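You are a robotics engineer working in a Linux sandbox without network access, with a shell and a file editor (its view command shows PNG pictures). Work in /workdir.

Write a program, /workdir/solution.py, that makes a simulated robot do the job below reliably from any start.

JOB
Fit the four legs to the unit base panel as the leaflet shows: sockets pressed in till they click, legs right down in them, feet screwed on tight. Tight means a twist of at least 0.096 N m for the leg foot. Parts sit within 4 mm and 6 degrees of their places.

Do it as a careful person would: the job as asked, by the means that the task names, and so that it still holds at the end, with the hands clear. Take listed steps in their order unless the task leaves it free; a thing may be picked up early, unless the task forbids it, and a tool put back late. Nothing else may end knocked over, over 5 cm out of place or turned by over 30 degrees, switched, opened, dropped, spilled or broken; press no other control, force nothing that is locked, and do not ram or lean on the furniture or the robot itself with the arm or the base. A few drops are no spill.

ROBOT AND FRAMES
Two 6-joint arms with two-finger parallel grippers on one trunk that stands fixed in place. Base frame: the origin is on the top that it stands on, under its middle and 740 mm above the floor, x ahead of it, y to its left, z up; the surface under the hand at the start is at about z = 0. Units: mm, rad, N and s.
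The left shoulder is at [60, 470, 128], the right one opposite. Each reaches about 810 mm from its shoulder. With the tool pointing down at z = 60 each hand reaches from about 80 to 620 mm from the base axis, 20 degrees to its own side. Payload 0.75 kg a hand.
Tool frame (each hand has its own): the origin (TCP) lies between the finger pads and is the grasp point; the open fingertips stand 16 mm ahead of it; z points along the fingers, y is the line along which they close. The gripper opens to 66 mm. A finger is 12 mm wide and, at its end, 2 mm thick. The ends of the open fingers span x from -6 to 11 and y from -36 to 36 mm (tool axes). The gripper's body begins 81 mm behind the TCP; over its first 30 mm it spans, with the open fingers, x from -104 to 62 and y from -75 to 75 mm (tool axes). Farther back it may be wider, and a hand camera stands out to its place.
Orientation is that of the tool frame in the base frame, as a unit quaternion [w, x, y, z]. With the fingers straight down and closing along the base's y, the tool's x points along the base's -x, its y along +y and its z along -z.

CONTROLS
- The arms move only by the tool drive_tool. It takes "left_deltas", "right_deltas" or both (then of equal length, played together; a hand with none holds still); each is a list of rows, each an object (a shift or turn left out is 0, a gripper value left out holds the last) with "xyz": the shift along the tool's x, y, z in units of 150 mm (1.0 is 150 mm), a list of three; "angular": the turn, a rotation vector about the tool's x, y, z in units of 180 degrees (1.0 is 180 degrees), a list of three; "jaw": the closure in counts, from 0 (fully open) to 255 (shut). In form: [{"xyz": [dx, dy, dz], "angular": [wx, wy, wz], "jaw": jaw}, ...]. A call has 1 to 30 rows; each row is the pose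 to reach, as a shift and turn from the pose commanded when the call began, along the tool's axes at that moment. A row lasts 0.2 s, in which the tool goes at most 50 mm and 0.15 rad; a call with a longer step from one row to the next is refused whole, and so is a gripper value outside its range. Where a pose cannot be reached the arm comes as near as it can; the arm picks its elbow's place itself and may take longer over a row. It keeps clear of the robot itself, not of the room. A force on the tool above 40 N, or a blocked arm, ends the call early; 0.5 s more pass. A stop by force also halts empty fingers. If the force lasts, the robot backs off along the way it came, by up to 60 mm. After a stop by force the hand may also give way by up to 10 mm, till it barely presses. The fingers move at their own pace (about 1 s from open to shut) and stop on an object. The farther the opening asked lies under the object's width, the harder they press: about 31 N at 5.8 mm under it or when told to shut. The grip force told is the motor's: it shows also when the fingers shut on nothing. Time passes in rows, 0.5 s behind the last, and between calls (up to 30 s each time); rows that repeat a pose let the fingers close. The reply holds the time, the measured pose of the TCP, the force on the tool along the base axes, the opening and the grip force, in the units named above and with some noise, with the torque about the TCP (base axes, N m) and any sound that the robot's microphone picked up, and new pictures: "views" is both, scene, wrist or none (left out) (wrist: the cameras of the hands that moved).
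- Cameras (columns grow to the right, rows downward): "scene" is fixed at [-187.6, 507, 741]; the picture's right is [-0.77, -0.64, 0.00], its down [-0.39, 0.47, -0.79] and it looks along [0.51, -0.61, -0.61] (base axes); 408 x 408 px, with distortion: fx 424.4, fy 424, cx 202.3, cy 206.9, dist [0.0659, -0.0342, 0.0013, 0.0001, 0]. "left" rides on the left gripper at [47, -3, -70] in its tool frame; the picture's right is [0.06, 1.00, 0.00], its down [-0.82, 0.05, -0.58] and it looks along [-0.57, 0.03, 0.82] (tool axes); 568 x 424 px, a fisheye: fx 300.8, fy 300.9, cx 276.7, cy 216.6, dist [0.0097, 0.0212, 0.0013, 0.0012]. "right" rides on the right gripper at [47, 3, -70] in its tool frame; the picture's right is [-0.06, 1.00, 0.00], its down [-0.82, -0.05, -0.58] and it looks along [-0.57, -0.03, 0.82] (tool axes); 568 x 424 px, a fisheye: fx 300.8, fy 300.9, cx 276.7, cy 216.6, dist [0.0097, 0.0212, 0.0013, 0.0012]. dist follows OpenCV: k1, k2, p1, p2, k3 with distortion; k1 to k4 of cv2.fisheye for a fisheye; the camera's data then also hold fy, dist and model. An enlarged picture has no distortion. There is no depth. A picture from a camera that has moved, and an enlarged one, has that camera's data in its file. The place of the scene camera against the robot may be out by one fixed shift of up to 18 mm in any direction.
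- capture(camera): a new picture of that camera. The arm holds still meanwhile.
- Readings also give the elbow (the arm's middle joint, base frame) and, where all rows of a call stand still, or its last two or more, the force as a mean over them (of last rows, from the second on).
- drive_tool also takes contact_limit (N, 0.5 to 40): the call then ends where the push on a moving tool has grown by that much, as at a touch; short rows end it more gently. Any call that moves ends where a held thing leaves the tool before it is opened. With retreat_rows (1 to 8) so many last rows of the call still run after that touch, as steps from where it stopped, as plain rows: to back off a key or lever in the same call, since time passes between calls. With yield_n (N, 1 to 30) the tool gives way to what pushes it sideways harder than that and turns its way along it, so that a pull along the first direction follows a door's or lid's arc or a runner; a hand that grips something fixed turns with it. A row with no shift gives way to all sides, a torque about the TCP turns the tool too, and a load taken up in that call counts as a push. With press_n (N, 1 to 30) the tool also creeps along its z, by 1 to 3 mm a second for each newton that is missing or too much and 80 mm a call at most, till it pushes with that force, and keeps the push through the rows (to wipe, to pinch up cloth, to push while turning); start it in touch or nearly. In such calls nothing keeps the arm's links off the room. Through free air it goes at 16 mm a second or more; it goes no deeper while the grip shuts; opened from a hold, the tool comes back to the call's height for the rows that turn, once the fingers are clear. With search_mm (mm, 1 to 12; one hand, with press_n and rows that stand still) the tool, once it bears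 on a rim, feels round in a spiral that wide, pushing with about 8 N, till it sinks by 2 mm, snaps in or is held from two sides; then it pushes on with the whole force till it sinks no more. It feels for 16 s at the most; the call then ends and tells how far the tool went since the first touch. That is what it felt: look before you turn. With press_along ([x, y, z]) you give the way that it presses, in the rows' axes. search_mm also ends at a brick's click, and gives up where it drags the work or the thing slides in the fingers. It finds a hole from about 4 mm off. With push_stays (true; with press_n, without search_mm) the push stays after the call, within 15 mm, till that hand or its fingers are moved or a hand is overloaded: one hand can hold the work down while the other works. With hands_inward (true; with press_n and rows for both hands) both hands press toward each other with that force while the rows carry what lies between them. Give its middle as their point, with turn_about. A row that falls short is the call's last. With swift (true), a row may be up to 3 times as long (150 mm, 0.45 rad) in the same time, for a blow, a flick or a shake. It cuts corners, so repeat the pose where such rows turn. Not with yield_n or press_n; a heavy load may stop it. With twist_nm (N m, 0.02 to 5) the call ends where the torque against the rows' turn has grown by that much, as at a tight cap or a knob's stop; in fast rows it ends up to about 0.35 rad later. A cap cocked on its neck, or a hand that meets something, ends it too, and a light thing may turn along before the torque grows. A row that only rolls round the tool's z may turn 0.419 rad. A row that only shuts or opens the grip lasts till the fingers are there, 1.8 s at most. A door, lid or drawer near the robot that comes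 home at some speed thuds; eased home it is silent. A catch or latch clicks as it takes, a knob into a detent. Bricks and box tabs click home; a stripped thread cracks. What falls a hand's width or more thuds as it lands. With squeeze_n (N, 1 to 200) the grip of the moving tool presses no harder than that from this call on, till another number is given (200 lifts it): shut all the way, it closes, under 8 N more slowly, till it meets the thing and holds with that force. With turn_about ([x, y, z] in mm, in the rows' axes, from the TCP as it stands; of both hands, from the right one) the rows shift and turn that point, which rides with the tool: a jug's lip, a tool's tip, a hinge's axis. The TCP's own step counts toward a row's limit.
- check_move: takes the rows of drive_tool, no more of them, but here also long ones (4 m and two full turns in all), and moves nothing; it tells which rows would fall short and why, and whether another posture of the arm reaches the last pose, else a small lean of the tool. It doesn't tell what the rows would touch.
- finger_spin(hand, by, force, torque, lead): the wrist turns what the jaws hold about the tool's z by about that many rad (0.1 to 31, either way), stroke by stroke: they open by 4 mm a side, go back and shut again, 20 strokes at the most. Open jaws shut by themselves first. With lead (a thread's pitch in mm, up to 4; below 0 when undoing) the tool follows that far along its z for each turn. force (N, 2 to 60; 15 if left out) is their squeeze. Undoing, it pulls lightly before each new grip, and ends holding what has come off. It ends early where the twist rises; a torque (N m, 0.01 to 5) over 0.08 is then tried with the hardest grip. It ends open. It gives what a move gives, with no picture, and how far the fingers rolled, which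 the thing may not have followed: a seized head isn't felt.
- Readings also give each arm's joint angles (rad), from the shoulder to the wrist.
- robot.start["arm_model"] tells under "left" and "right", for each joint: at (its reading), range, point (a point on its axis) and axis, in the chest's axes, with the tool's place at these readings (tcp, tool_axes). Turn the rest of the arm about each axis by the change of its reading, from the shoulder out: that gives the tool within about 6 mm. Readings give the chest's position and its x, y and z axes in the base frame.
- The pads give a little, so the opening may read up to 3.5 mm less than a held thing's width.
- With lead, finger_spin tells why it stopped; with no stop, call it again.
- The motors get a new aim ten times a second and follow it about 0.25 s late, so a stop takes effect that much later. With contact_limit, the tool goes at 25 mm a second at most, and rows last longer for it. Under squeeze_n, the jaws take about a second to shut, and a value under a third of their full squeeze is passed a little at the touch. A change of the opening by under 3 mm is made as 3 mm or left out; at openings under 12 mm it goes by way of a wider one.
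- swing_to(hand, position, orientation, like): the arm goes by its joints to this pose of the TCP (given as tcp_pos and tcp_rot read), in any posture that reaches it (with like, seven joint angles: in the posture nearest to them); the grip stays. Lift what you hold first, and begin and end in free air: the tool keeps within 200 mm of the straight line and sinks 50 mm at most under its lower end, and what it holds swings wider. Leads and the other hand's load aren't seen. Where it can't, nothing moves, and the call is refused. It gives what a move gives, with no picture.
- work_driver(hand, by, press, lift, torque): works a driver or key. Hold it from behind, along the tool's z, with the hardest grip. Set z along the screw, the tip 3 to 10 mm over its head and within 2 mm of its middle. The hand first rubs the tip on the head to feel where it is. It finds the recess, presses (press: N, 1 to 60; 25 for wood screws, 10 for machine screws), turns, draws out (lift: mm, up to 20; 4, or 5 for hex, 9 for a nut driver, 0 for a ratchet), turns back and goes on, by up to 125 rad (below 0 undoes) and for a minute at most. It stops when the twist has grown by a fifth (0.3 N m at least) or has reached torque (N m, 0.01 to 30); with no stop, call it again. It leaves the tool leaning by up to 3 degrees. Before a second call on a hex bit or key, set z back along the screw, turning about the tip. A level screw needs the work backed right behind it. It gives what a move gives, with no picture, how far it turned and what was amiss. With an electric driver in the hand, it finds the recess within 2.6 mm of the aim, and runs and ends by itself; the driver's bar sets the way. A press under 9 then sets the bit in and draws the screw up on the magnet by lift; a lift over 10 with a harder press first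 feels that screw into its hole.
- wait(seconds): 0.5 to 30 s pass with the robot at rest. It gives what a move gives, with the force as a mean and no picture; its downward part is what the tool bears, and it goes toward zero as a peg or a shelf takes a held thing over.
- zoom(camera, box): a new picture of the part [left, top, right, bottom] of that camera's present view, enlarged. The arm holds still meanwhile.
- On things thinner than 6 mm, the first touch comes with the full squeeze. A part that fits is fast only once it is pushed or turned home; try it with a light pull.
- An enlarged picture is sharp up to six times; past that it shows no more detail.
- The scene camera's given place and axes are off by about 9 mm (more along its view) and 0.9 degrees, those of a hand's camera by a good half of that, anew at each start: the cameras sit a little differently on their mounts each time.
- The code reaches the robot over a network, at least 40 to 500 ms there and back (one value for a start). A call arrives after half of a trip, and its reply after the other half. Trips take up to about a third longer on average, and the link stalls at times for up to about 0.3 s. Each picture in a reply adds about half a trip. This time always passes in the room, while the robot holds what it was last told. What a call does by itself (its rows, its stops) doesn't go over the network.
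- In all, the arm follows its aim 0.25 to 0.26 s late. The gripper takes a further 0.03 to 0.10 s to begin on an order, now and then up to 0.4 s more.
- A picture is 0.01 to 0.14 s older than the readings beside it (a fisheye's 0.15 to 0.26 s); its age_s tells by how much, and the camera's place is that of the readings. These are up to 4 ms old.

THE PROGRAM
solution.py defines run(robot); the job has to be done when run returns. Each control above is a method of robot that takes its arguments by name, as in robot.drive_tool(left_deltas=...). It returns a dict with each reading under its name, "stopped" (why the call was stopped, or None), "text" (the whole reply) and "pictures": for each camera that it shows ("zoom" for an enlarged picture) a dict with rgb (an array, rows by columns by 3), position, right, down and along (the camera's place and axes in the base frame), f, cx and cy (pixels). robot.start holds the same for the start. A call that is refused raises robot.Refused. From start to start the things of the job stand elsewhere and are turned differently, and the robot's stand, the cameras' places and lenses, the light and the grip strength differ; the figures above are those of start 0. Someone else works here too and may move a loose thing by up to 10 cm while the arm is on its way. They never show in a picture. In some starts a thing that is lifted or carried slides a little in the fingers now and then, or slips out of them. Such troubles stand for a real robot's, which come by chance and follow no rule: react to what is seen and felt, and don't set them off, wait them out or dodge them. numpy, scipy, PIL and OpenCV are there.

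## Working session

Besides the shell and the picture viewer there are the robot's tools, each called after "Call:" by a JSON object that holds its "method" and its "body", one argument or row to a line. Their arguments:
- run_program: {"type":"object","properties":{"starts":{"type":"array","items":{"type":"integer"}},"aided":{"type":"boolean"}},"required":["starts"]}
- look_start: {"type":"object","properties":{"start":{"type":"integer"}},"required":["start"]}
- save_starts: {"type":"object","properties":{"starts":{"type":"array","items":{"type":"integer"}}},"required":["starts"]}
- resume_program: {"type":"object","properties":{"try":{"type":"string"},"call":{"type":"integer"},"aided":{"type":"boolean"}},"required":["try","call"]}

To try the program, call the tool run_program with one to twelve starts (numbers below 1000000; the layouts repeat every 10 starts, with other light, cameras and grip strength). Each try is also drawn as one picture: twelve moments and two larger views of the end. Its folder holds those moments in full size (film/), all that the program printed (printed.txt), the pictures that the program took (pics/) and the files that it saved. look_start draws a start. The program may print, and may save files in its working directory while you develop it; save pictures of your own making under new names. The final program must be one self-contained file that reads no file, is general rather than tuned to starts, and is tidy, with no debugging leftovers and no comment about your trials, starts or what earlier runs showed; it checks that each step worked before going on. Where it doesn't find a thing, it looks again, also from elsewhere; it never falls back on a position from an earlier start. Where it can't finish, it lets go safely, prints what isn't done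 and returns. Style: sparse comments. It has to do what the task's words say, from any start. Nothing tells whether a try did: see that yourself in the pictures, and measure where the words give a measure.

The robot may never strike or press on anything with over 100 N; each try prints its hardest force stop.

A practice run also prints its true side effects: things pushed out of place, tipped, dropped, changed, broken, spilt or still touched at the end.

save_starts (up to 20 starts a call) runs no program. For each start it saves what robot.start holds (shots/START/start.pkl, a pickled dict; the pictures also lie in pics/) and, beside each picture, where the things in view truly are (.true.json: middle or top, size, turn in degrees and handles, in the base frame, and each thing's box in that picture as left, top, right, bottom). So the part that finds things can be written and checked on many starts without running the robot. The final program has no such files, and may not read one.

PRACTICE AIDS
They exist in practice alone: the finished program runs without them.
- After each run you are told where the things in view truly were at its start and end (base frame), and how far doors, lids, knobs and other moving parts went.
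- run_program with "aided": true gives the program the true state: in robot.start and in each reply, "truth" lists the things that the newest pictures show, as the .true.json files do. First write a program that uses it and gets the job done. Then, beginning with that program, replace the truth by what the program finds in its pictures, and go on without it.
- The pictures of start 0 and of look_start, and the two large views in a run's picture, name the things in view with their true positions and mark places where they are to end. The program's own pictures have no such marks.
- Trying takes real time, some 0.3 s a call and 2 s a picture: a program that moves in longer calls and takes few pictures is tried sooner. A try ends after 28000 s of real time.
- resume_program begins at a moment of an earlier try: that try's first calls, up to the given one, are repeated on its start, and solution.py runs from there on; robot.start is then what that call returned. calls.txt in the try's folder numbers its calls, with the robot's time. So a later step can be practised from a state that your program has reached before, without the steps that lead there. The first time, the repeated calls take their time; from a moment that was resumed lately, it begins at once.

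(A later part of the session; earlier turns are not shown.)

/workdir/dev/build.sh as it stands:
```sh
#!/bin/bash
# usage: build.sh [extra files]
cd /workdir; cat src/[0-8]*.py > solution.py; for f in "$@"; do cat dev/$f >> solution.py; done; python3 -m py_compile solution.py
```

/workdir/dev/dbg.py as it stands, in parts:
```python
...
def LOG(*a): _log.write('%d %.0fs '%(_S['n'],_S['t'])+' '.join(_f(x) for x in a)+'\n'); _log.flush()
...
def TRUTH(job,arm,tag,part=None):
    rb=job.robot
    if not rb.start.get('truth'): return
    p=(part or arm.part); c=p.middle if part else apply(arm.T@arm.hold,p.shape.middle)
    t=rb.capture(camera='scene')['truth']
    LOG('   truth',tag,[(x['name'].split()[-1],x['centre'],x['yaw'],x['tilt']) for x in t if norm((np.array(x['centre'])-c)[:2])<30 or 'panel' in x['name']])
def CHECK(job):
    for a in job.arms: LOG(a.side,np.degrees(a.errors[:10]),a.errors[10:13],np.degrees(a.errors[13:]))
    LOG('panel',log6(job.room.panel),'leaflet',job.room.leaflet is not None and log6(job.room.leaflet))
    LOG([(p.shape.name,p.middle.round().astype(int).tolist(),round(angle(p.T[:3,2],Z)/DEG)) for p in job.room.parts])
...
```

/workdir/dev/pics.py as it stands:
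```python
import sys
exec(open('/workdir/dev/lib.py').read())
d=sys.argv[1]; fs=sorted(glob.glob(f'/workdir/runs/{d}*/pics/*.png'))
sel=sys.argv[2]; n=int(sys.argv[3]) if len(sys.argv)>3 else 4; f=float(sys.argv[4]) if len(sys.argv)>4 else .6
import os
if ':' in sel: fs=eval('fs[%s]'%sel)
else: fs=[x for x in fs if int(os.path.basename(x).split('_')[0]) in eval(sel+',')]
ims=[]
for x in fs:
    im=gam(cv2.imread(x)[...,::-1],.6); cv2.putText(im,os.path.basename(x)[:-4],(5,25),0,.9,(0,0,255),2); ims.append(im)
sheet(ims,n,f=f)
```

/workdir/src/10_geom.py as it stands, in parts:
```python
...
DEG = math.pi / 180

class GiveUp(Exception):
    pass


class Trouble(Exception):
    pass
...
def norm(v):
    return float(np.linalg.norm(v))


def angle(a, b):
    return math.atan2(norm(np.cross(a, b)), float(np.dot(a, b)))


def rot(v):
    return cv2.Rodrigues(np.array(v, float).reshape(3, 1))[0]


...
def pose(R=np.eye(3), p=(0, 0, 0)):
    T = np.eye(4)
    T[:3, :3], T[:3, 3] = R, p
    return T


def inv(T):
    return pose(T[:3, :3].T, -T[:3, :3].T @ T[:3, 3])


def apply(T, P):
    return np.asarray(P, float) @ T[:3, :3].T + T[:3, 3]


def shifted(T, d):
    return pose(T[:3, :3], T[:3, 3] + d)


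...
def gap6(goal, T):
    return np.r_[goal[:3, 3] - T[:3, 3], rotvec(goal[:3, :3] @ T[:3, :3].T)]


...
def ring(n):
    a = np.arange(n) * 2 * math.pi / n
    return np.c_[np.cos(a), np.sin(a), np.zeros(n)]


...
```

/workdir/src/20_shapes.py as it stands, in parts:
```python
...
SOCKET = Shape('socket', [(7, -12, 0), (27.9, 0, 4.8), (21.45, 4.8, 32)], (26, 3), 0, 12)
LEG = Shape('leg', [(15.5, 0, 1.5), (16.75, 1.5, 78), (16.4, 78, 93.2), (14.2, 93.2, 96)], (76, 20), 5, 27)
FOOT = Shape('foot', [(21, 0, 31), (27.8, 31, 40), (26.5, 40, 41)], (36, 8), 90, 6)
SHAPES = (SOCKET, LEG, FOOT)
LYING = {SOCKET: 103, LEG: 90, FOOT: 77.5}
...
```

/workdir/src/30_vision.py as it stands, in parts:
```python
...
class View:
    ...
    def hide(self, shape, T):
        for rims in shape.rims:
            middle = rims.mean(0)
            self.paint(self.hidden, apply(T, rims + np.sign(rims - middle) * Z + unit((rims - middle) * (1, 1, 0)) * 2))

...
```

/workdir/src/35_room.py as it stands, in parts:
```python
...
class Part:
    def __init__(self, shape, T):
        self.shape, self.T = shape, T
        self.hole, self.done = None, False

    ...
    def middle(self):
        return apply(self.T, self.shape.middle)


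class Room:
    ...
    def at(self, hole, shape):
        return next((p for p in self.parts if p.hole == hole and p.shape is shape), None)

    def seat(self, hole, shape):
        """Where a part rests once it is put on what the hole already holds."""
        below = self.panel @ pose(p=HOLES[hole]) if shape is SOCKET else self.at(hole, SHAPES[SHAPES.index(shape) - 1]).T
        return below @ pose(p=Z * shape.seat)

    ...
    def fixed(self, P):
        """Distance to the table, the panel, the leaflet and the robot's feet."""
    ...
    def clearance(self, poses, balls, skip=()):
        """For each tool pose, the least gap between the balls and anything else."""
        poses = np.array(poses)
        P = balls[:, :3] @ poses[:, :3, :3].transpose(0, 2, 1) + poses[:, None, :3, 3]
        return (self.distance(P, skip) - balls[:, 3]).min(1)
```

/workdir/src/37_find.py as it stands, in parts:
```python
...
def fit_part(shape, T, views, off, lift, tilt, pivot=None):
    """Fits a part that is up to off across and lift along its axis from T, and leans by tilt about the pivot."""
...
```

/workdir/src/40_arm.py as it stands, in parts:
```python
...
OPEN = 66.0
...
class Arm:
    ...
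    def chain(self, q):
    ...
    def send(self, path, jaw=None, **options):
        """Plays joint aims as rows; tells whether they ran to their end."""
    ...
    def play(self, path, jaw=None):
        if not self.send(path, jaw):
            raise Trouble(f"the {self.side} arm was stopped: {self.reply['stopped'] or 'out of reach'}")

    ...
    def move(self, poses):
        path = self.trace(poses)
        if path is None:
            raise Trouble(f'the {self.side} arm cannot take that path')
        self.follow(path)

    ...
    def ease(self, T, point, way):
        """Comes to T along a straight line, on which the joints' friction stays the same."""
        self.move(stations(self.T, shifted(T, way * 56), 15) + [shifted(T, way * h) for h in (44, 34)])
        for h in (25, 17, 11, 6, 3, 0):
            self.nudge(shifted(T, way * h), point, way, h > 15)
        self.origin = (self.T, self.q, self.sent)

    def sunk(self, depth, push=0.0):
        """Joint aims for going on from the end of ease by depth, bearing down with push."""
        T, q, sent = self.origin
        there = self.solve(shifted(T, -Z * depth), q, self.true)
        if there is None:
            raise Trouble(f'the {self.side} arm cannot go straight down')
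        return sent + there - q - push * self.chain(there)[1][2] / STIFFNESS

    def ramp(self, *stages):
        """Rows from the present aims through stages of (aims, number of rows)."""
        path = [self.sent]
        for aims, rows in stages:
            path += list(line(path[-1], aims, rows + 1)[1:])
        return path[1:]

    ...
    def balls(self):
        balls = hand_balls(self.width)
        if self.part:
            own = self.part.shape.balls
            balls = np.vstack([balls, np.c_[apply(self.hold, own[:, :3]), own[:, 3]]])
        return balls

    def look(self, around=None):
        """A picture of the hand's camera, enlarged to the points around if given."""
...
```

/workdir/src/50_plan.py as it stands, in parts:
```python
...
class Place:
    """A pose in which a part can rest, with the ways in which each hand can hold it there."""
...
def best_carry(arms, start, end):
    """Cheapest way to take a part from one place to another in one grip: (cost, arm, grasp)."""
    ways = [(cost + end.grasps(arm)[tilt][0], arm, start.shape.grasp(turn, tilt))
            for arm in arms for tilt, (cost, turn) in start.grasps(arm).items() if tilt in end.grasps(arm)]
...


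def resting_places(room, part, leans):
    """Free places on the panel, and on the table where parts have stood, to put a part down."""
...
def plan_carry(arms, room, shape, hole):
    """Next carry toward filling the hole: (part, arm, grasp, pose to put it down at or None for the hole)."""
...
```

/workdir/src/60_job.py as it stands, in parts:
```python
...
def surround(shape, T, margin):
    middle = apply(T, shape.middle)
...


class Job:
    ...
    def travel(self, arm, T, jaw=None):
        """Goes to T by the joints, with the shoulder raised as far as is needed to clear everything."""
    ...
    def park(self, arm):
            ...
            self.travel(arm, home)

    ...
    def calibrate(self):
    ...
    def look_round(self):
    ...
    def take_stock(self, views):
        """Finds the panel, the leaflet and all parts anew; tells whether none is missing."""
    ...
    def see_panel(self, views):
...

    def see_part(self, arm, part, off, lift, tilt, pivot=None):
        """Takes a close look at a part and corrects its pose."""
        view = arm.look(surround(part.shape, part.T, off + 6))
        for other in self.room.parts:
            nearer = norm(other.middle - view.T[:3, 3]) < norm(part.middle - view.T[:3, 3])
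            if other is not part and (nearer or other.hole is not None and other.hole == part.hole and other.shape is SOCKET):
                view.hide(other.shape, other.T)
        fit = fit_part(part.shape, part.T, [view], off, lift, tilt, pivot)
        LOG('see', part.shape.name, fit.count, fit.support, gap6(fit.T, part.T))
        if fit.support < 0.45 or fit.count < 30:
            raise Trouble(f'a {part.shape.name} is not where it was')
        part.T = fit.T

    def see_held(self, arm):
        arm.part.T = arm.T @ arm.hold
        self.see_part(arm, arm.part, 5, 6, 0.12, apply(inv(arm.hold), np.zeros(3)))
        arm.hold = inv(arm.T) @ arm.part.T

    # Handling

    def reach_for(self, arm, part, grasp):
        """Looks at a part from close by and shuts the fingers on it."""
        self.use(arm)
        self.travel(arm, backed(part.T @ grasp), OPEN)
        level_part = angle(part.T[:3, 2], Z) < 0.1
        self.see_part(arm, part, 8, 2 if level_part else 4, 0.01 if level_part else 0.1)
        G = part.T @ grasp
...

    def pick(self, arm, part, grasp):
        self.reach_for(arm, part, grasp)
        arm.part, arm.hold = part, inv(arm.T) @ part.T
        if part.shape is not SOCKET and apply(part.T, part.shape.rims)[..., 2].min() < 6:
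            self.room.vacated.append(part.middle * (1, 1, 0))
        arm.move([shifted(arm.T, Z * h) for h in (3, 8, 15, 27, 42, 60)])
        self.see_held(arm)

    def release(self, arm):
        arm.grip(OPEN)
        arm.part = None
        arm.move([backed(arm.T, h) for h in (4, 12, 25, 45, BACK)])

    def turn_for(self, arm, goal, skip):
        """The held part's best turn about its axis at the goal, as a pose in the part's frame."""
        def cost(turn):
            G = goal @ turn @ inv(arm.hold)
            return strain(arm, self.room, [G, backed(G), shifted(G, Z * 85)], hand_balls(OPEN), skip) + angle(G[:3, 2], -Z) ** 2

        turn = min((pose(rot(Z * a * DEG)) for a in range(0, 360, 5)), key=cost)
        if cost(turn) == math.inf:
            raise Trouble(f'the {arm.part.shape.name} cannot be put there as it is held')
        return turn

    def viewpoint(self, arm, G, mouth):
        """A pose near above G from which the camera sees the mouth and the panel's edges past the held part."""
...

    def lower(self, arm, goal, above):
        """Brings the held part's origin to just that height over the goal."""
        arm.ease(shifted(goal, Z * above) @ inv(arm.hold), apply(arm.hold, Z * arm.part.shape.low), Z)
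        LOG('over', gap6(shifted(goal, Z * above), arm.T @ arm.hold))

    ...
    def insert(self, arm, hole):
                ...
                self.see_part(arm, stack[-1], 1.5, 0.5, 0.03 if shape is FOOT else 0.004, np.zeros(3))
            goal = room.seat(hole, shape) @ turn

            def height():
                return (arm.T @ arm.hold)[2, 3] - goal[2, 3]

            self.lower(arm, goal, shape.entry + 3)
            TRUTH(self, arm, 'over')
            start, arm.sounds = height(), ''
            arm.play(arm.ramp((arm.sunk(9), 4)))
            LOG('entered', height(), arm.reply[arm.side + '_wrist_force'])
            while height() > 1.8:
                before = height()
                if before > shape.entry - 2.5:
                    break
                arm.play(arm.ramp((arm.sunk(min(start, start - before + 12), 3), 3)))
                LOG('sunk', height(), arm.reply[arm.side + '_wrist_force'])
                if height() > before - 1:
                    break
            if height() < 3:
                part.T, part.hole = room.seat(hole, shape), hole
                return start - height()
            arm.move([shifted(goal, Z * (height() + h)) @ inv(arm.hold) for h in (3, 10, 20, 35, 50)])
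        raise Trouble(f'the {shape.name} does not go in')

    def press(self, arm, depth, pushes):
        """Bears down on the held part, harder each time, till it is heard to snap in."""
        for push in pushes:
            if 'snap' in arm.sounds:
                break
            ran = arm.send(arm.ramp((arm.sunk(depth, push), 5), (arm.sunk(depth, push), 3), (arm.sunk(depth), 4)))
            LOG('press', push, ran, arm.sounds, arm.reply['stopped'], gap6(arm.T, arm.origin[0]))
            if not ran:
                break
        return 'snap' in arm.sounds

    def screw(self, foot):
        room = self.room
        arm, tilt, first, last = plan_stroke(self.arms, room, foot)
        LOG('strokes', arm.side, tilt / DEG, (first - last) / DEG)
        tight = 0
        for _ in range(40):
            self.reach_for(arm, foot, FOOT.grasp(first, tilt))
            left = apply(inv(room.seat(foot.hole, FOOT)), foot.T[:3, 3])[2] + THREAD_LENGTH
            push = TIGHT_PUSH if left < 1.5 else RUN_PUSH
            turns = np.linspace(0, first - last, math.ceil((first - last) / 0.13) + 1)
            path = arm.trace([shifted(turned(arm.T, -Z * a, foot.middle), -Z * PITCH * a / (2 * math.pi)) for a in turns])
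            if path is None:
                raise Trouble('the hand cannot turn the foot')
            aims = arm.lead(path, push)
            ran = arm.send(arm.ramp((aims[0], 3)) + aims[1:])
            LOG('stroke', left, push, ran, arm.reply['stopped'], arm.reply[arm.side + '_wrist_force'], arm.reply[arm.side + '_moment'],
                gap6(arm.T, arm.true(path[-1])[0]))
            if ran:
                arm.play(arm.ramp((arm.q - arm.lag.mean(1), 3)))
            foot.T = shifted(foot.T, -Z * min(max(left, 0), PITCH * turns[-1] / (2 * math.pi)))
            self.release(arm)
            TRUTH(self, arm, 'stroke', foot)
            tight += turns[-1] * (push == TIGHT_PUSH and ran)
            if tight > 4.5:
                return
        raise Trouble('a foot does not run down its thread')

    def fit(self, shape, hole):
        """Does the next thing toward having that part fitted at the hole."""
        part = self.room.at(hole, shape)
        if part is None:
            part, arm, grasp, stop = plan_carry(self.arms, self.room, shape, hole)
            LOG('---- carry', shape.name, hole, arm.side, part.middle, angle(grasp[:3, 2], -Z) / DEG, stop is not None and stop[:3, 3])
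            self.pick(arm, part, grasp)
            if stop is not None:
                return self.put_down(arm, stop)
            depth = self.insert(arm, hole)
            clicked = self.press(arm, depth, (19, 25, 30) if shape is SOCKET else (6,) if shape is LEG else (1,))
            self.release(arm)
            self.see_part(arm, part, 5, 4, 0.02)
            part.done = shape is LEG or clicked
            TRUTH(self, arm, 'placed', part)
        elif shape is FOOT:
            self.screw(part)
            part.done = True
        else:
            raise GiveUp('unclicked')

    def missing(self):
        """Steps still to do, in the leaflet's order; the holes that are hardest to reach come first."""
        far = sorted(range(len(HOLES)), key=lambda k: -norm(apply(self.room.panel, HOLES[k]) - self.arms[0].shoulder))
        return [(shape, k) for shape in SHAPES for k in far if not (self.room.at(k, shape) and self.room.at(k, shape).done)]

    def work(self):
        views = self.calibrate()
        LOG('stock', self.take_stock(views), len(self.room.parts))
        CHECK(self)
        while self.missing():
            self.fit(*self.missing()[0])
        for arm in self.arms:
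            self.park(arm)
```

View /workdir/v/z.png

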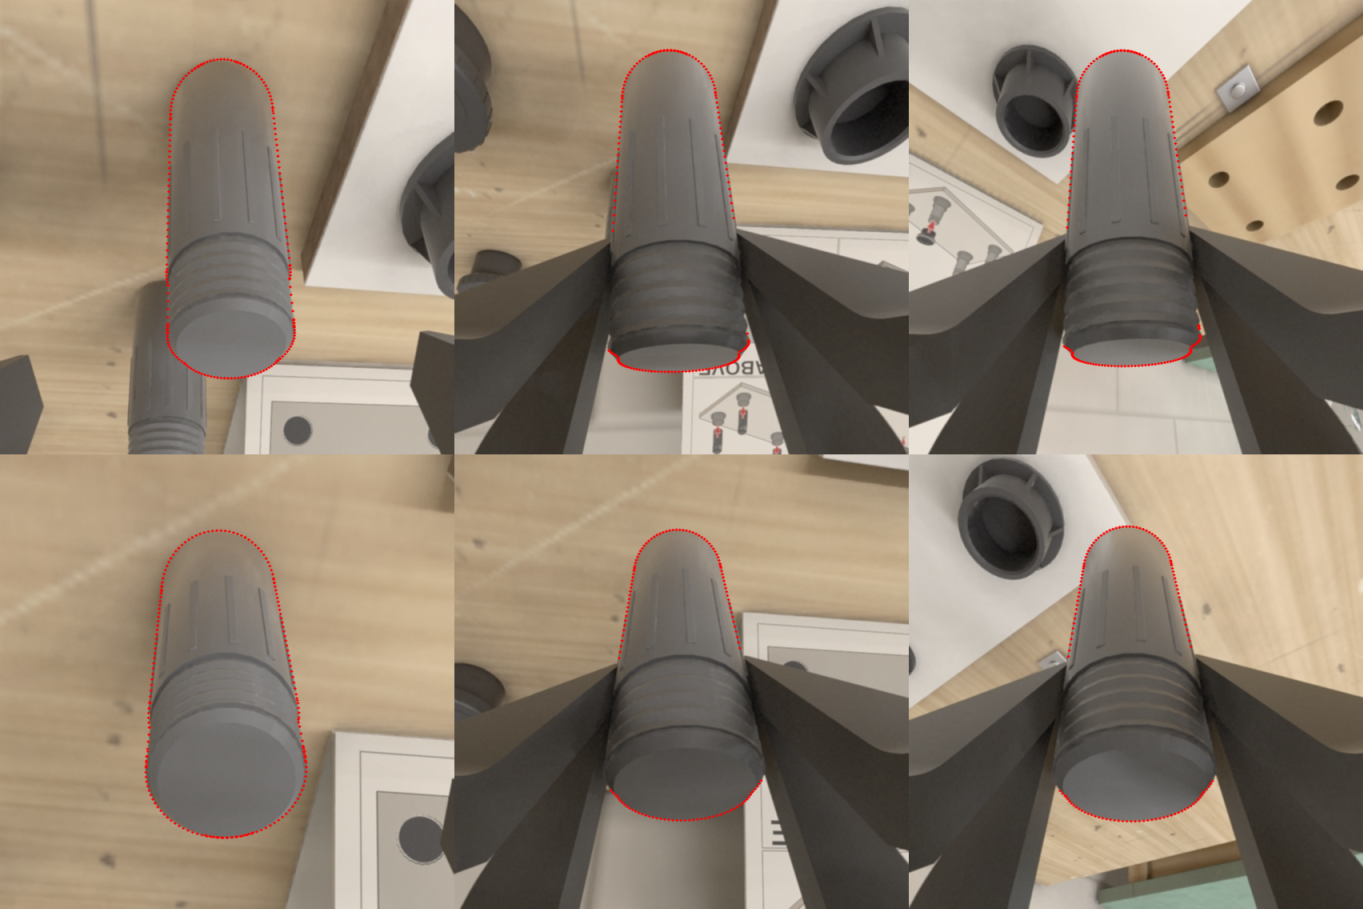

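```bash
cd /workdir; python3 - <<'E'
s=open('src/20_shapes.py').read()
s=s.replace("[(15.5, 0, 1.5), (16.75, 1.5, 78), (16.4, 78, 93.2), (14.2, 93.2, 96)]","[(15.2, 0, 2.5), (16.75, 2.5, 33), (17.05, 33, 72), (16.3, 72, 93.2), (14, 93.2, 96)]")
open('src/20_shapes.py','w').write(s)
s=open('src/60_job.py').read()
a=s.index("    def see_part("); b=s.index("    # Handling")
s=s[:a]+'''    def close_up(self, arm, part):
        view = arm.look(surround(part.shape, part.T, 12))
        for other in self.room.parts:
            nearer = norm(other.middle - view.T[:3, 3]) < norm(part.middle - view.T[:3, 3])
            if other is not part and (nearer or other.shape is SOCKET and other.hole == part.hole is not None):
                view.hide(other.shape, other.T)
        return view

    def accept(self, part, fit):
        LOG('see', part.shape.name, fit.count, fit.support, gap6(fit.T, part.T))
        if fit.support < 0.45 or fit.count < 30:
            raise Trouble(f'a {part.shape.name} is not where it was')
        part.T = fit.T

    def see_part(self, arm, part, off, lift, tilt, pivot=None):
        self.accept(part, fit_part(part.shape, part.T, [self.close_up(arm, part)], off, lift, tilt, pivot))

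    def see_held(self, arm):
        """Measures how the part lies in the fingers; a small lean is taken for the picture's error."""
        part, pivot = arm.part, inv(arm.hold)[:3, 3]
        part.T = arm.T @ arm.hold
        view = self.close_up(arm, part)
        firm, free = (fit_part(part.shape, part.T, [view], off, 6, tilt, pivot) for off, tilt in ((4, 0.004), (8, 0.15)))
        LOG('held', firm.count, free.count, gap6(free.T, firm.T))
        slid = angle(free.T[:3, 2], part.T[:3, 2]) > 2 * DEG or free.count > 1.15 * firm.count
        self.accept(part, free if slid and free.count >= firm.count else firm)
        arm.hold = inv(arm.T) @ part.T

'''+s[b:]
a=s.index("            start, arm.sounds = height(), ''"); b=s.index("            if height() < 3:")
s=s[:a]+'''            start, push, arm.sounds = height(), 0, ''
            while height() > 1.2 and push < 10:
                before = height()
                arm.play(arm.ramp((arm.sunk(start - max(before - 9, -2), push), 3)))
                LOG('sunk', push, height())
                push += 3 * (before - height() < min(4, before / 2))
'''+s[b:]
s=s.replace("(6,) if shape is LEG","(8,) if shape is LEG")
open('src/60_job.py','w').write(s)
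E
dev/build.sh dbg.py
```

```text
(no output)
```

Call:
{"method": "run_program", "body": {
  "starts": [0],
  "aided": true
}}

```text
start 0: the program ran to its end; ended at 258 s after 192 calls; force stops 0; side effects: leg socket is still touched; picture: runs/015_start0/film.png
truly, at the start (base frame, mm): unit leg middle [376.0, -496.0, 48.0], turned 143.0 degrees; unit leg middle [270.0, -415.0, 48.0], turned -88.0 degrees; unit leg middle [475.0, -380.0, 48.0], turned -103.0 degrees; unit leg middle [568.0, -394.0, 48.0], turned -180.0 degrees; leg socket middle [439.0, 293.0, 22.0], turned 123.0 degrees; leg foot middle [417.0, -670.0, 21.0], turned -141.0 degrees; leg socket middle [501.0, 120.0, 22.0], turned 113.0 degrees; leg foot middle [149.0, -296.0, 21.0], turned -32.0 degrees; leg socket middle [274.0, 215.0, 22.0], turned -89.0 degrees; leg foot middle [493.0, -486.0, 21.0], turned -34.0 degrees; leg socket middle [338.0, 138.0, 28.0], turned -90.0 degrees; leg foot middle [689.0, -534.0, 21.0], turned 80.0 degrees; unit base panel middle [400.0, -150.0, 9.0], turned -90.0 degrees
truly, at the end (base frame, mm): unit leg middle [376.0, -496.0, 48.0], turned 143.0 degrees; unit leg middle [270.0, -415.0, 48.0], turned -88.0 degrees; unit leg middle [475.0, -380.0, 48.0], turned -103.0 degrees; unit leg middle [568.0, -394.0, 48.0], turned -180.0 degrees; leg socket middle [439.0, 293.0, 22.0], turned 123.0 degrees; leg foot middle [417.0, -670.0, 21.0], turned -141.0 degrees; leg socket middle [478.0, -7.0, 28.0], turned 103.0 degrees; leg foot middle [149.0, -296.0, 21.0], turned -32.0 degrees; leg socket middle [277.0, 217.0, 73.0], turned -86.0 degrees; leg foot middle [493.0, -486.0, 21.0], turned -34.0 degrees; leg socket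 middle [318.0, -8.0, 28.0], turned -102.0 degrees; leg foot middle [689.0, -534.0, 21.0], turned 80.0 degrees; unit base panel middle [399.0, -148.0, 9.0], turned -90.0 degrees
_down
    goal = goal @ self.turn_for(arm, goal, [part])
                  ~~~~~~~~~~~~~^^^^^^^^^^^^^^^^^^^
  File "solution.py", line 1220, in turn_for
    raise Trouble(f'the {arm.part.shape.name} cannot be put there as it is held')
<run_path>.Trouble: the socket cannot be put there as it is held

calls 192 t 257.4 missing 10
```

```bash
cd /workdir; sed -n '/carry leg 3/,$p' runs/015_start0/log.txt | grep -v -e 's panel ' -e 's see ' -e 's at ' | sed "s/('socket[^)]*), //; s/, ('panel.*//; s/\.0\([],]\)/\1/g" | cut -c1-170 | head -120
```

```text
(no output)
```

```bash
cd /workdir; tail -n +7 runs/015_start0/log.txt | grep -v -e '^  [ F]'  | cut -c1-150 | tail -n 32; grep -n "lag" src/40_arm.py | head -3 >/dev/null; python3 dev/pics.py 015 -3: 3 .7
```

```text
135 186s    ! drive_tool heard: snap
135 186s press 19 True snap None [ -2.5   2.2 -18.2   0.6   0.4  -0.3]
139 190s see socket 123 0.97 [-0.6  1.1  1.1 -0.  -0.2  0. ]
140 190s    truth placed [('socket', [479.0, -9.0, 28.0], 103.0, 0), ('panel', [399.0, -149.0, 9.0], -90.0, 0)]
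140 190s ---- carry socket 1 left [338.4 136.7  28.7] 15.00 False
143 195s see socket 114 0.99 [ 0.3 -0.1 -0.1  0.   0.1 -0. ]
150 203s at [ 0.9 -0.   1.3 -0.   0.2 -0.2]
154 208s held 70 71 [-0.1  0.1  0.1  0.9  0.3  0. ]
154 208s see socket 70 0.83 [-0.3 -0.4  0.2  0.   0.   0. ]
157 211s held 86 87 [-0.   0.1  0.1  0.9  0.1 -0. ]
157 211s see socket 86 1.00 [ 0.1 -0.5  0.1  0.1  0.  -0. ]
158 211s panel 194 0.96 [ 0.2  0.3  0.4 -0.  -0.1  0.3]
165 219s over [ 0.6 -0.2  2.7 -0.1 -0.1 -0.1]
166 219s    truth over [('socket', [319.0, -9.0, 39.0], -101.0, 1), ('panel', [399.0, -149.0, 9.0], -90.0, 0)]
167 220s sunk 0 5.81
168 222s sunk 0 2.32
169 223s sunk 0 2.12
170 224s sunk 3 1.82
171 226s sunk 6 1.84
172 227s sunk 9 1.84
173 230s    ! drive_tool heard: snap
173 230s press 19 True snap None [ -0.6   0.8 -11.9   0.2   0.3   0.3]
177 234s see socket 114 0.99 [-0.7  0.9  0.9 -0.2 -0.1  0. ]
178 234s    truth placed [('socket', [318.0, -8.0, 28.0], -102.0, 0), ('panel', [399.0, -148.0, 9.0], -90.0, 0)]
178 234s ---- carry socket 2 left [274.6 214.8  22.3] 30.00 [398.7 -80.4  29.9]
181 245s see socket 121 0.95 [-0.  -0.7  0.2  0.  -0.1  0. ]
188 253s at [ 0.3 -0.7 -0.2 -0.1 -0.2 -0.4]
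192 257s held 18 94 [-2.6  0.1 -9.8  2.  12.1 -0.1]
192 257s see socket 94 1.00 [ -2.2   0.8 -12.2   2.   12.1  -0.1]
192 257s Traceback (most recent call last):
<run_path>.Trouble: the socket cannot be put there as it is held
```

View /workdir/v/z.png

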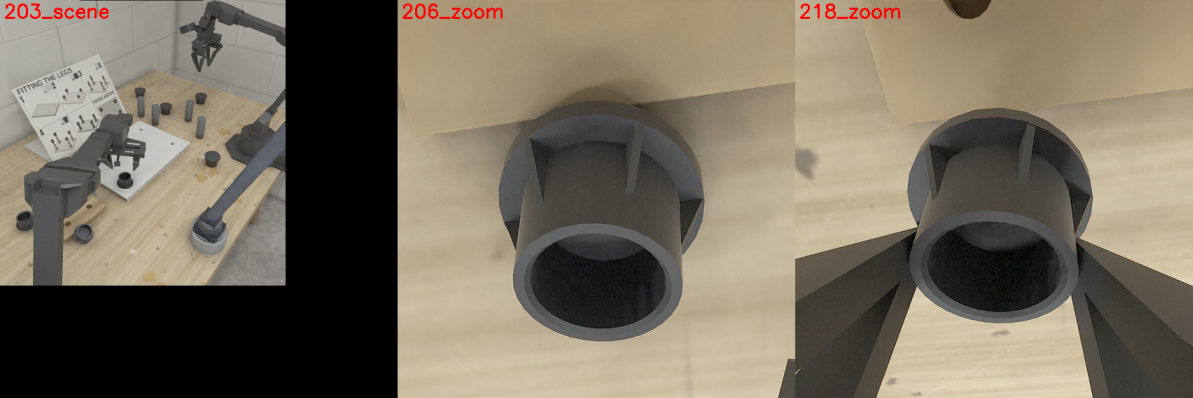

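```bash
cd /workdir; python3 - <<'E'
s=open('src/60_job.py').read()
a=s.index("    def pick(self"); b=s.index("    def release(")
s=s[:a]+'''    def pick(self, arm, part, grasp):
        self.reach_for(arm, part, grasp)
        arm.part, arm.hold = part, inv(arm.T) @ part.T
        spot = np.r_[part.middle[:2], apply(part.T, part.shape.rims)[..., 2].min()]
        if self.room.fixed(spot + Z * 30) > 20:
            self.room.vacated.append(spot)
        self.lift(arm)
        self.see_held(arm)

    def lift(self, arm):
        arm.move([shifted(arm.T, Z * h) for h in (3, 8, 15, 27, 42, 60)])

'''+s[b:]
s=s.replace('''        turn = min((pose(rot(Z * a * DEG)) for a in range(0, 360, 5)), key=cost)
        if cost(turn) == math.inf:
            raise Trouble(f'the {arm.part.shape.name} cannot be put there as it is held')
        return turn
''','''        turn = min((pose(rot(Z * a * DEG)) for a in range(0, 360, 5)), key=cost)
        return turn if cost(turn) < math.inf else None
''')
a=s.index("    def lower(self"); b=s.index("    def press(self")
s=s[:a]+'''    def lower(self, arm, goal, above, most):
        """Brings the held part down on the goal from that height, pushing up to most; gives the height that is left."""
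        def height():
            return (arm.T @ arm.hold)[2, 3] - goal[2, 3]

        arm.ease(shifted(goal, Z * above) @ inv(arm.hold), apply(arm.hold, Z * arm.part.shape.low), Z)
        LOG('over', gap6(shifted(goal, Z * above), arm.T @ arm.hold))
        TRUTH(self, arm, 'over')
        start, push, arm.sounds = height(), 0, ''
        while height() > min(most, 1.2) and push <= most and 'snap' not in arm.sounds:
            before = height()
            if not arm.send(arm.ramp((arm.sunk(start - max(before - 9, -2), push), 3))):
                break
            LOG('sunk', push, height())
            push += 3 * (before - height() < max(0.5, min(4, before / 2)))
        return height()

    def put_down(self, arm, goals):
        """Sets the held part down at the first of the goals that the hand can reach."""
        part = arm.part
        for goal in goals:
            turn = self.turn_for(arm, goal, [part])
            if turn is not None:
                self.travel(arm, shifted(goal @ turn, Z * 66) @ inv(arm.hold))
                self.see_held(arm)
                self.lower(arm, goal @ turn, 8, 0)
                part.T = goal @ turn
                return self.release(arm)
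        raise Trouble(f'the {part.shape.name} cannot be put down as it is held')

    def insert(self, arm, hole):
        """Slides the held part into its place at the hole and leaves the fingers on it."""
        room, part, shape = self.room, arm.part, arm.part.shape
        stack = [room.at(hole, below) for below in SHAPES[:SHAPES.index(shape)]]
        for attempt in range(4):
            turn = self.turn_for(arm, room.seat(hole, shape), stack + [part])
            if turn is None:
                raise Trouble(f'the {shape.name} cannot be fitted as it is held')
            goal = room.seat(hole, shape) @ turn
            mouth = apply(goal, ring(12) * (10, 26, 20)[len(stack)] + Z * (shape.low + shape.entry))
            self.travel(arm, self.viewpoint(arm, shifted(goal, Z * shape.entry) @ inv(arm.hold), mouth))
            self.see_held(arm)
            self.see_panel([arm.look()])
            for below in stack:
                below.T = room.seat(hole, below.shape)
            if stack:
                self.see_part(arm, stack[-1], 1.5, 0.5, 0.03 if shape is FOOT else 0.004, np.zeros(3))
            height = self.lower(arm, room.seat(hole, shape) @ turn, shape.entry + 4, 9)
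            if arm.width < 15:
                raise Trouble(f'the {shape.name} slipped out')
            if height < 3.5 or 'snap' in arm.sounds:
                part.T, part.hole = room.seat(hole, shape), hole
                return
            self.lift(arm)
        raise Trouble(f'the {shape.name} does not go in')

'''+s[b:]
s=s.replace('''    def press(self, arm, depth, pushes):
        """Bears down on the held part, harder each time, till it is heard to snap in."""
        for push in pushes:
            if 'snap' in arm.sounds:
                break
''','''    def press(self, arm, pushes):
        """Bears down on the held part, harder each time, till it is heard to snap in."""
        depth = arm.origin[0][2, 3] - arm.T[2, 3]
        for push in pushes:
            if 'snap' in arm.sounds or not arm.anchored:
                break
''').replace('''            if not ran:
                break
        return 'snap\'''','''        return 'snap\'''')
a=s.index("    def fit(self, shape, hole):"); b=s.index("    def missing(self")
s=s[:a]+'''    def fit(self, shape, hole):
        """Does the next thing toward having that part fitted at the hole."""
        room = self.room
        part = room.at(hole, shape)
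        if part and shape is FOOT:
            return self.screw(part)
        if part:
            place = Place(room, shape, part.T, [p for p in room.parts if p.hole == hole])
            cost, arm, grasp = best_carry(self.arms, place, place)
            if arm is None:
                raise Trouble(f'no hand reaches the {shape.name}')
            self.reach_for(arm, part, grasp)
            arm.sounds = ''
        else:
            part, arm, grasp, stop = plan_carry(self.arms, room, shape, hole)
            LOG('---- carry', shape.name, hole, arm.side, part.middle, angle(grasp[:3, 2], -Z) / DEG, stop is not None and stop[:3, 3])
            self.pick(arm, part, grasp)
            if stop is not None:
                return self.put_down(arm, [stop])
            self.insert(arm, hole)
        clicked = self.press(arm, {SOCKET: (19, 25, 30), LEG: (8,), FOOT: ()}[shape])
        part.clicked = part.clicked or clicked
        self.release(arm)
        self.see_part(arm, part, 5, 4, 0.02)
        down = abs(part.T[2, 3] - room.seat(hole, shape)[2, 3]) < 3.5
        part.done = down and (shape is LEG or part.clicked)
        TRUTH(self, arm, 'placed', part)
        if not part.done and shape is not FOOT:
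            raise Trouble(f'the {shape.name} is not home')

'''+s[b:]
s=s.replace('''            if tight > 4.5:
                return
''','''            if tight > 4.5:
                foot.done = True
                return
''')
a=s.index("    def work(self):")
s=s[:a]+'''    def free_hands(self):
        """Sets down what a hand still holds and takes the hands clear; tells whether that was all that was amiss."""
        tidy = False
        for arm in self.arms:
            part = arm.part
            if part and part.hole is None and arm.width > 15:
                leans = (0, LYING[part.shape], angle(arm.hold[:3, 2], -Z) / DEG)
                places = [sorted(resting_places(self.room, part, (lean,)), key=lambda place: norm((place.T - arm.T)[:3, 3]))
                          for lean in leans]
                if self.room.clearance([arm.T], arm.balls(), [part])[0] < 15:
                    self.lift(arm)
                self.put_down(arm, [place.T for place in itertools.chain(*places)])
                tidy = True
            elif part or arm.width < OPEN - 4 or self.room.clearance([arm.T], arm.balls())[0] < 15:
                self.release(arm)
        return tidy

    def work(self):
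        stocked = self.take_stock(self.calibrate())
        LOG('stock', stocked, len(self.room.parts))
        CHECK(self)
        troubles, clear = 0, True
        while troubles < 20:
            try:
                if not clear:
                    stocked, clear = self.free_hands() and stocked, True
                for _ in range(3):
                    stocked = stocked or self.take_stock(self.look_round())
                    LOG('restock', stocked, len(self.room.parts)) if troubles else 0
                stocked = True
                if not self.missing():
                    break
                self.fit(*self.missing()[0])
            except (Trouble, self.robot.Refused) as trouble:
                LOG('#### trouble', trouble)
                troubles, clear = troubles + 1, False
                if troubles > 4: raise
        for arm in self.arms:
            self.park(arm)
'''
open('src/60_job.py','w').write(s)
s=open('src/35_room.py').read()
s=s.replace("self.hole, self.done = None, False","self.hole, self.clicked, self.done = None, False, False")
open('src/35_room.py','w').write(s)
s=open('src/10_geom.py').read()
s=s.replace("class GiveUp(Exception):\n    pass\n\n\n","")
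open('src/10_geom.py','w').write(s)
E
dev/build.sh dbg.py; cat > dev/lg.sh <<'E'
#!/bin/bash
# lg.sh RUN FROM-pattern : compact log
sed -n "/$2/,\$p" /workdir/runs/$1*/log.txt | grep -v -e '^  [ F]' $3 | sed "s/, ('panel.*//; s/\.0\([],]\)/\1/g; s/^[0-9]* [0-9]*s //; s/  */ /g; s/'//g" | cut -c1-200
E
chmod +x dev/lg.sh
```

```text
(no output)
```

Call:
{"method": "run_program", "body": {
  "starts": [0],
  "aided": true
}}

```text
start 0: the program ran to its end; ended at 1938 s after 1499 calls; force stops 16, the hardest at 40 N; side effects: none; picture: runs/016_start0/film.png
truly, at the start (base frame, mm): unit leg middle [376.0, -496.0, 48.0], turned 143.0 degrees; unit leg middle [270.0, -415.0, 48.0], turned -88.0 degrees; unit leg middle [475.0, -380.0, 48.0], turned -103.0 degrees; unit leg middle [568.0, -394.0, 48.0], turned -180.0 degrees; leg socket middle [439.0, 293.0, 22.0], turned 123.0 degrees; leg foot middle [417.0, -670.0, 21.0], turned -141.0 degrees; leg socket middle [501.0, 120.0, 22.0], turned 113.0 degrees; leg foot middle [149.0, -296.0, 21.0], turned -32.0 degrees; leg socket middle [274.0, 215.0, 22.0], turned -89.0 degrees; leg foot middle [493.0, -486.0, 21.0], turned -34.0 degrees; leg socket middle [338.0, 138.0, 28.0], turned -90.0 degrees; leg foot middle [689.0, -534.0, 21.0], turned 80.0 degrees; unit base panel middle [400.0, -150.0, 9.0], turned -90.0 degrees
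truly, at the end (base frame, mm): unit leg middle [323.0, -274.0, 71.0], turned -177.0 degrees; unit leg middle [482.0, -261.0, 71.0], turned -71.0 degrees; unit leg middle [300.0, 5.0, 71.0], turned -44.0 degrees; unit leg middle [459.0, 19.0, 71.0], turned -113.0 degrees; leg socket middle [322.0, -274.0, 28.0], turned 83.0 degrees; leg foot middle [417.0, -670.0, 21.0], turned -141.0 degrees; leg socket middle [459.0, 19.0, 28.0], turned 107.0 degrees; leg foot middle [149.0, -296.0, 21.0], turned -32.0 degrees; leg socket middle [482.0, -260.0, 28.0], turned 27.0 degrees; leg foot middle [493.0, -486.0, 21.0], turned -34.0 degrees; leg socket middle [299.0, 5.0, 28.0], turned -98.0 degrees; leg foot middle [459.0, 19.0, 122.0], turned 168.0 degrees; unit base panel middle [390.0, -127.0, 9.0], turned -85.0 degrees
 part, arm, grasp, stop = plan_carry(self.arms, room, shape, hole)
                             ~~~~~~~~~~^^^^^^^^^^^^^^^^^^^^^^^^^^^^^^
  File "solution.py", line 992, in plan_carry
    raise Trouble(f'no {shape.name} can be taken to its place')
<run_path>.Trouble: no leg can be taken to its place

calls 1499 t 1937.3 missing 5
```

```bash
cd /workdir; grep -c . runs/016*/log.txt; grep -e trouble -e '!' runs/016*/log.txt | grep -v snap | cut -c1-200; dev/lg.sh 016 'carry foot 3' | grep -v -e '^see' -e '^at' -e '^panel' | sed 's/(socket[^)]*), //; s/, (socket[^)]*)//' | head -70
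```

```text
472
484 613s #### trouble the leg is not home
582 748s #### trouble the panel is not where it was
615 786s #### trouble the panel is not where it was
830 1108s    ! drive_tool stopped in row 5 (right hand): the held thing left the tool; the commanded pose is now the measured one
846 1127s    ! drive_tool stopped in row 5 (right hand): the held thing left the tool; the commanded pose is now the measured one
862 1146s    ! drive_tool stopped in row 4 (right hand): the force on the tool passed its limit at 40 N (the readings are from after the stop); the commanded pose is now the measured one
878 1164s    ! drive_tool stopped in row 5 (right hand): the held thing left the tool; the commanded pose is now the measured one
894 1183s    ! drive_tool stopped in row 4 (right hand): the force on the tool passed its limit at 40 N (the readings are from after the stop); the commanded pose is now the measured one
910 1200s    ! drive_tool stopped in row 4 (right hand): the force on the tool passed its limit at 40 N (the readings are from after the stop); the commanded pose is now the measured one
926 1218s    ! drive_tool stopped in row 4 (right hand): the force on the tool passed its limit at 40 N (the readings are from after the stop); the commanded pose is now the measured one
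942 1236s    ! drive_tool stopped in row 5 (right hand): the held thing left the tool; the commanded pose is now the measured one
958 1256s    ! drive_tool stopped in row 6 (right hand): the held thing left the tool; the commanded pose is now the measured one
974 1274s    ! drive_tool stopped in row 5 (right hand): the held thing left the tool; the commanded pose is now the measured one
990 1293s    ! drive_tool stopped in row 4 (right hand): the force on the tool passed its limit at 40 N (the readings are from after the stop); the commanded pose is now the measured one
1006 1311s    ! drive_tool stopped in row 4 (right hand): the force on the tool passed its limit at 40 N (the readings are from after the stop); the commanded pose is now the measured one
1022 1329s    ! drive_tool stopped in row 5 (right hand): the force on the tool passed its limit at 40 N (the readings are from after the stop); the commanded pose is now the measured one
1038 1347s    ! drive_tool stopped in row 6 (right hand): the held thing left the tool; the commanded pose is now the measured one
1054 1366s    ! drive_tool stopped in row 4 (right hand): the force on the tool passed its limit at 40 N (the readings are from after the stop); the commanded pose is now the measured one
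1070 1384s    ! drive_tool stopped in row 5 (right hand): the held thing left the tool; the commanded pose is now the measured one
1086 1404s    ! drive_tool stopped in row 4 (right hand): the force on the tool passed its limit at 40 N (the readings are from after the stop); the commanded pose is now the measured one
1102 1421s    ! drive_tool stopped in row 5 (right hand): the force on the tool passed its limit at 40 N (the readings are from after the stop); the commanded pose is now the measured one
1118 1441s    ! drive_tool stopped in row 5 (right hand): the force on the tool passed its limit at 40 N (the readings are from after the stop); the commanded pose is now the measured one
1134 1458s    ! drive_tool stopped in row 5 (right hand): the held thing left the tool; the commanded pose is now the measured one
1150 1479s    ! drive_tool stopped in row 5 (right hand): the held thing left the tool; the commanded pose is now the measured one
1166 1500s    ! drive_tool stopped in row 5 (right hand): the held thing left the tool; the commanded pose is now the measured one
1182 1518s    ! drive_tool stopped in row 5 (right hand): the force on the tool passed its limit at 40 N (the readings are from after the stop); the commanded pose is now the measured one
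1198 1537s    ! drive_tool stopped in row 4 (right hand): the force on the tool passed its limit at 40 N (the readings are from after the stop); the commanded pose is now the measured one
1214 1554s    ! drive_tool stopped in row 6 (right hand): the held thing left the tool; the commanded pose is now the measured one
1230 1575s    ! drive_tool stopped in row 6 (right hand): the held thing left the tool; the commanded pose is now the measured one
1246 1594s    ! drive_tool stopped in row 4 (right hand): the force on the tool passed its limit at 40 N (the readings are from after the stop); the commanded pose is now the measured one
1262 1612s    ! drive_tool stopped in row 4 (right hand): the force on the tool passed its limit at 40 N (the readings are from after the stop); the commanded pose is now the measured one
1278 1629s    ! drive_tool stopped in row 5 (right hand): the force on the tool passed its limit at 40 N (the readings are from after the stop); the commanded pose is now the measured one
1294 1647s    ! drive_tool stopped in row 6 (right hand): the held thing left the tool; the commanded pose is now the measured one
1310 1667s    ! drive_tool stopped in row 5 (right hand): the held thing left the tool; the commanded pose is now the measured one
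1313 1672s #### trouble a foot does not run down its thread
1499 1937s #### trouble no leg can be taken to its place
---- carry foot 3 right [ 686. -537. 19.6] 30.00 False
held 108 110 [ 0.1 -0. -0. -0. -0.2 0. ]
held 96 103 [ 0.3 0.1 -0.2 -0.5 -1.2 0. ]
#### trouble the panel is not where it was
held 96 102 [ 0.2 0. -0.1 -0.3 -1.1 -0. ]
over [-0.2 0. -0.2 0.1 -0.1 0.2]
 truth over [(foot, [399, -78, 46], 139, 2)
sunk 0 1.22
sunk 0 1.10
restock True 12
restock True 12
restock True 12
---- carry foot 3 right [397. -78.7 38.8] 30.00 False
held 105 105 [-0. 0. -0. 0.1 0. -0. ]
held 108 109 [-0. 0. -0. 0.1 0.1 -0. ]
#### trouble the panel is not where it was
held 108 108 [-0. 0. 0. 0. 0. -0.]
over [ 0.1 -0.2 -0.1 -0.2 0.4 0.2]
 truth over [(foot, [460, -148, 46], 128, 1)
sunk 0 0.83
sunk 0 0.73
restock True 12
restock True 12
restock True 12
---- carry foot 3 right [ 457. -148.7 38.6] 30.00 False
held 108 108 [-0. 0. 0. 0.1 0.1 -0. ]
held 102 103 [-0. 0. -0. 0.1 0.1 -0. ]
over [-0.6 0. -0.7 -0.5 0.5 -0. ]
 truth over [(leg, [478, -8, 71], -144, 0), (foot, [480, -7, 144], 137, 2)
sunk 0 3.15
sunk 0 1.94
sunk 3 0.66
 truth placed [(leg, [478, -8, 71], -143, 0), (foot, [478, -8, 134], 137, 0)
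restock True 12
restock True 12
restock True 12
strokes right 50.00 120.00
stroke 12.72 10.00 True None [-5.1, -18.9, 16] [-0.1, -0.34, 0.2] [-5.6 0.3 -0.7 4.2 4.7 -1. ]
 truth stroke [(leg, [478, -8, 71], -144, 0), (foot, [478, -8, 132], 16, 0)
stroke 11.42 10.00 True None [-5.2, -18.2, 15.9] [-0.18, -0.34, 0.17] [-5.9 0.8 -2. 3.9 5.1 -0.9]
 truth stroke [(leg, [478, -8, 71], -145, 0), (foot, [478, -8, 131], -104, 0)
stroke 10.05 10.00 True None [-5.1, -19, 17] [-0.38, -0.34, 0.18] [-5.1 -1.3 -0.1 3.4 4.8 -0.6]
 truth stroke [(leg, [478, -7, 71], -145, 0), (foot, [478, -7, 130], 136, 0)
stroke 8.75 10.00 True None [-6, -19.2, 15.6] [-0.27, -0.46, 0.19] [-5.2 -0.4 -0.9 3.8 4.9 -0.8]
 truth stroke [(leg, [478, -7, 71], -145, 0), (foot, [478, -7, 128], 15, 0)
stroke 7.32 10.00 True None [-2.9, -16.8, 15.4] [-0.07, -0.36, 0.17] [-5.4 0.2 -2.4 3.9 4.7 -0.7]
 truth stroke [(leg, [478, -7, 71], -143, 0), (foot, [478, -7, 127], -104, 0)
stroke 5.97 10.00 True None [-5.9, -21, 16] [-0.28, -0.17, 0.29] [-4.6 -1.2 0.2 3.5 5.1 -0.8]
 truth stroke [(leg, [478, -7, 71], -144, 0), (foot, [478, -7, 126], 136, 0)
stroke 4.54 10.00 True None [-3.5, -18, 15.3] [-0.05, -0.35, 0.18] [-5.7 -0. -1.1 4.1 4.7 -0.8]
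 truth stroke [(leg, [478, -8, 71], -145, 0), (foot, [478, -8, 124], 15, 0)
stroke 3.36 10.00 True None [-2.9, -17.4, 16] [-0.12, -0.33, 0.2] [-5.9 -0.2 -1.4 4.1 4.8 -0.8]
 truth stroke [(leg, [478, -8, 71], -145, 0), (foot, [478, -8, 123], -105, 0)
stroke 2.16 10.00 True None [-4.4, -17.9, 16] [-0.35, -0.43, 0.25] [-5.9 -0.7 0.3 3.3 4.9 -0.3]
 truth stroke [(leg, [478, -7, 71], -156, 0), (foot, [478, -7, 122], 135, 0)
 ! drive_tool stopped in row 5 (right hand): the held thing left the tool; the commanded pose is now the measured one
stroke 0.78 22.00 False stopped in row 5 (right hand): the held thing left the tool; the commanded pose is now the measured one [-19.2, -12.2, -0.1] [-0.04, -0.08, -0.04] [ 10.4 -39.2 -60.7 -16.6 12.5
 truth stroke [(leg, [478, -8, 71], -157, 0), (foot, [478, -8, 122], 134, 0)
 ! drive_tool stopped in row 5 (right hand): the held thing left the tool; the commanded pose is now the measured one
stroke 0.81 22.00 False stopped in row 5 (right hand): the held thing left the tool; the commanded pose is now the measured one [-17.6, -12.4, -0.6] [0, -0.05, -0.03] [ 6.2 -36.8 -59.6 -16.3 12.6 118.
 truth stroke [(leg, [478, -8, 71], -155, 0), (foot, [478, -8, 122], 136, 0)
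 ! drive_tool stopped in row 4 (right hand): the force on the tool passed its limit at 40 N (the readings are from after the stop); the commanded pose is now the measured one
stroke 0.95 22.00 False stopped in row 4 (right hand): the force on the tool passed its limit at 40 N (the readings are from after the stop); the commanded pose is now the measured one [-16.7, -10.9, 
 truth stroke [(leg, [477, -8, 71], -158, 0), (foot, [477, -8, 122], 133, 0)
 ! drive_tool stopped in row 5 (right hand): the held thing left the tool; the commanded pose is now the measured one
stroke 0.93 22.00 False stopped in row 5 (right hand): the held thing left the tool; the commanded pose is now the measured one [-18.7, -13.4, -0.4] [0.12, -0.04, -0.09] [ 8.8 -35.6 -63. -16.2 13. 118
 truth stroke [(leg, [477, -8, 71], -155, 0), (foot, [477, -8, 122], 134, 0)
 ! drive_tool stopped in row 4 (right hand): the force on the tool passed its limit at 40 N (the readings are from after the stop); the commanded pose is now the measured one
stroke 0.85 22.00 False stopped in row 4 (right hand): the force on the tool passed its limit at 40 N (the readings are from after the stop); the commanded pose is now the measured one [-4.3, -4, -2.7
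 truth stroke [(leg, [476, -5, 71], -159, 0), (foot, [476, -5, 122], 125, 0)
```

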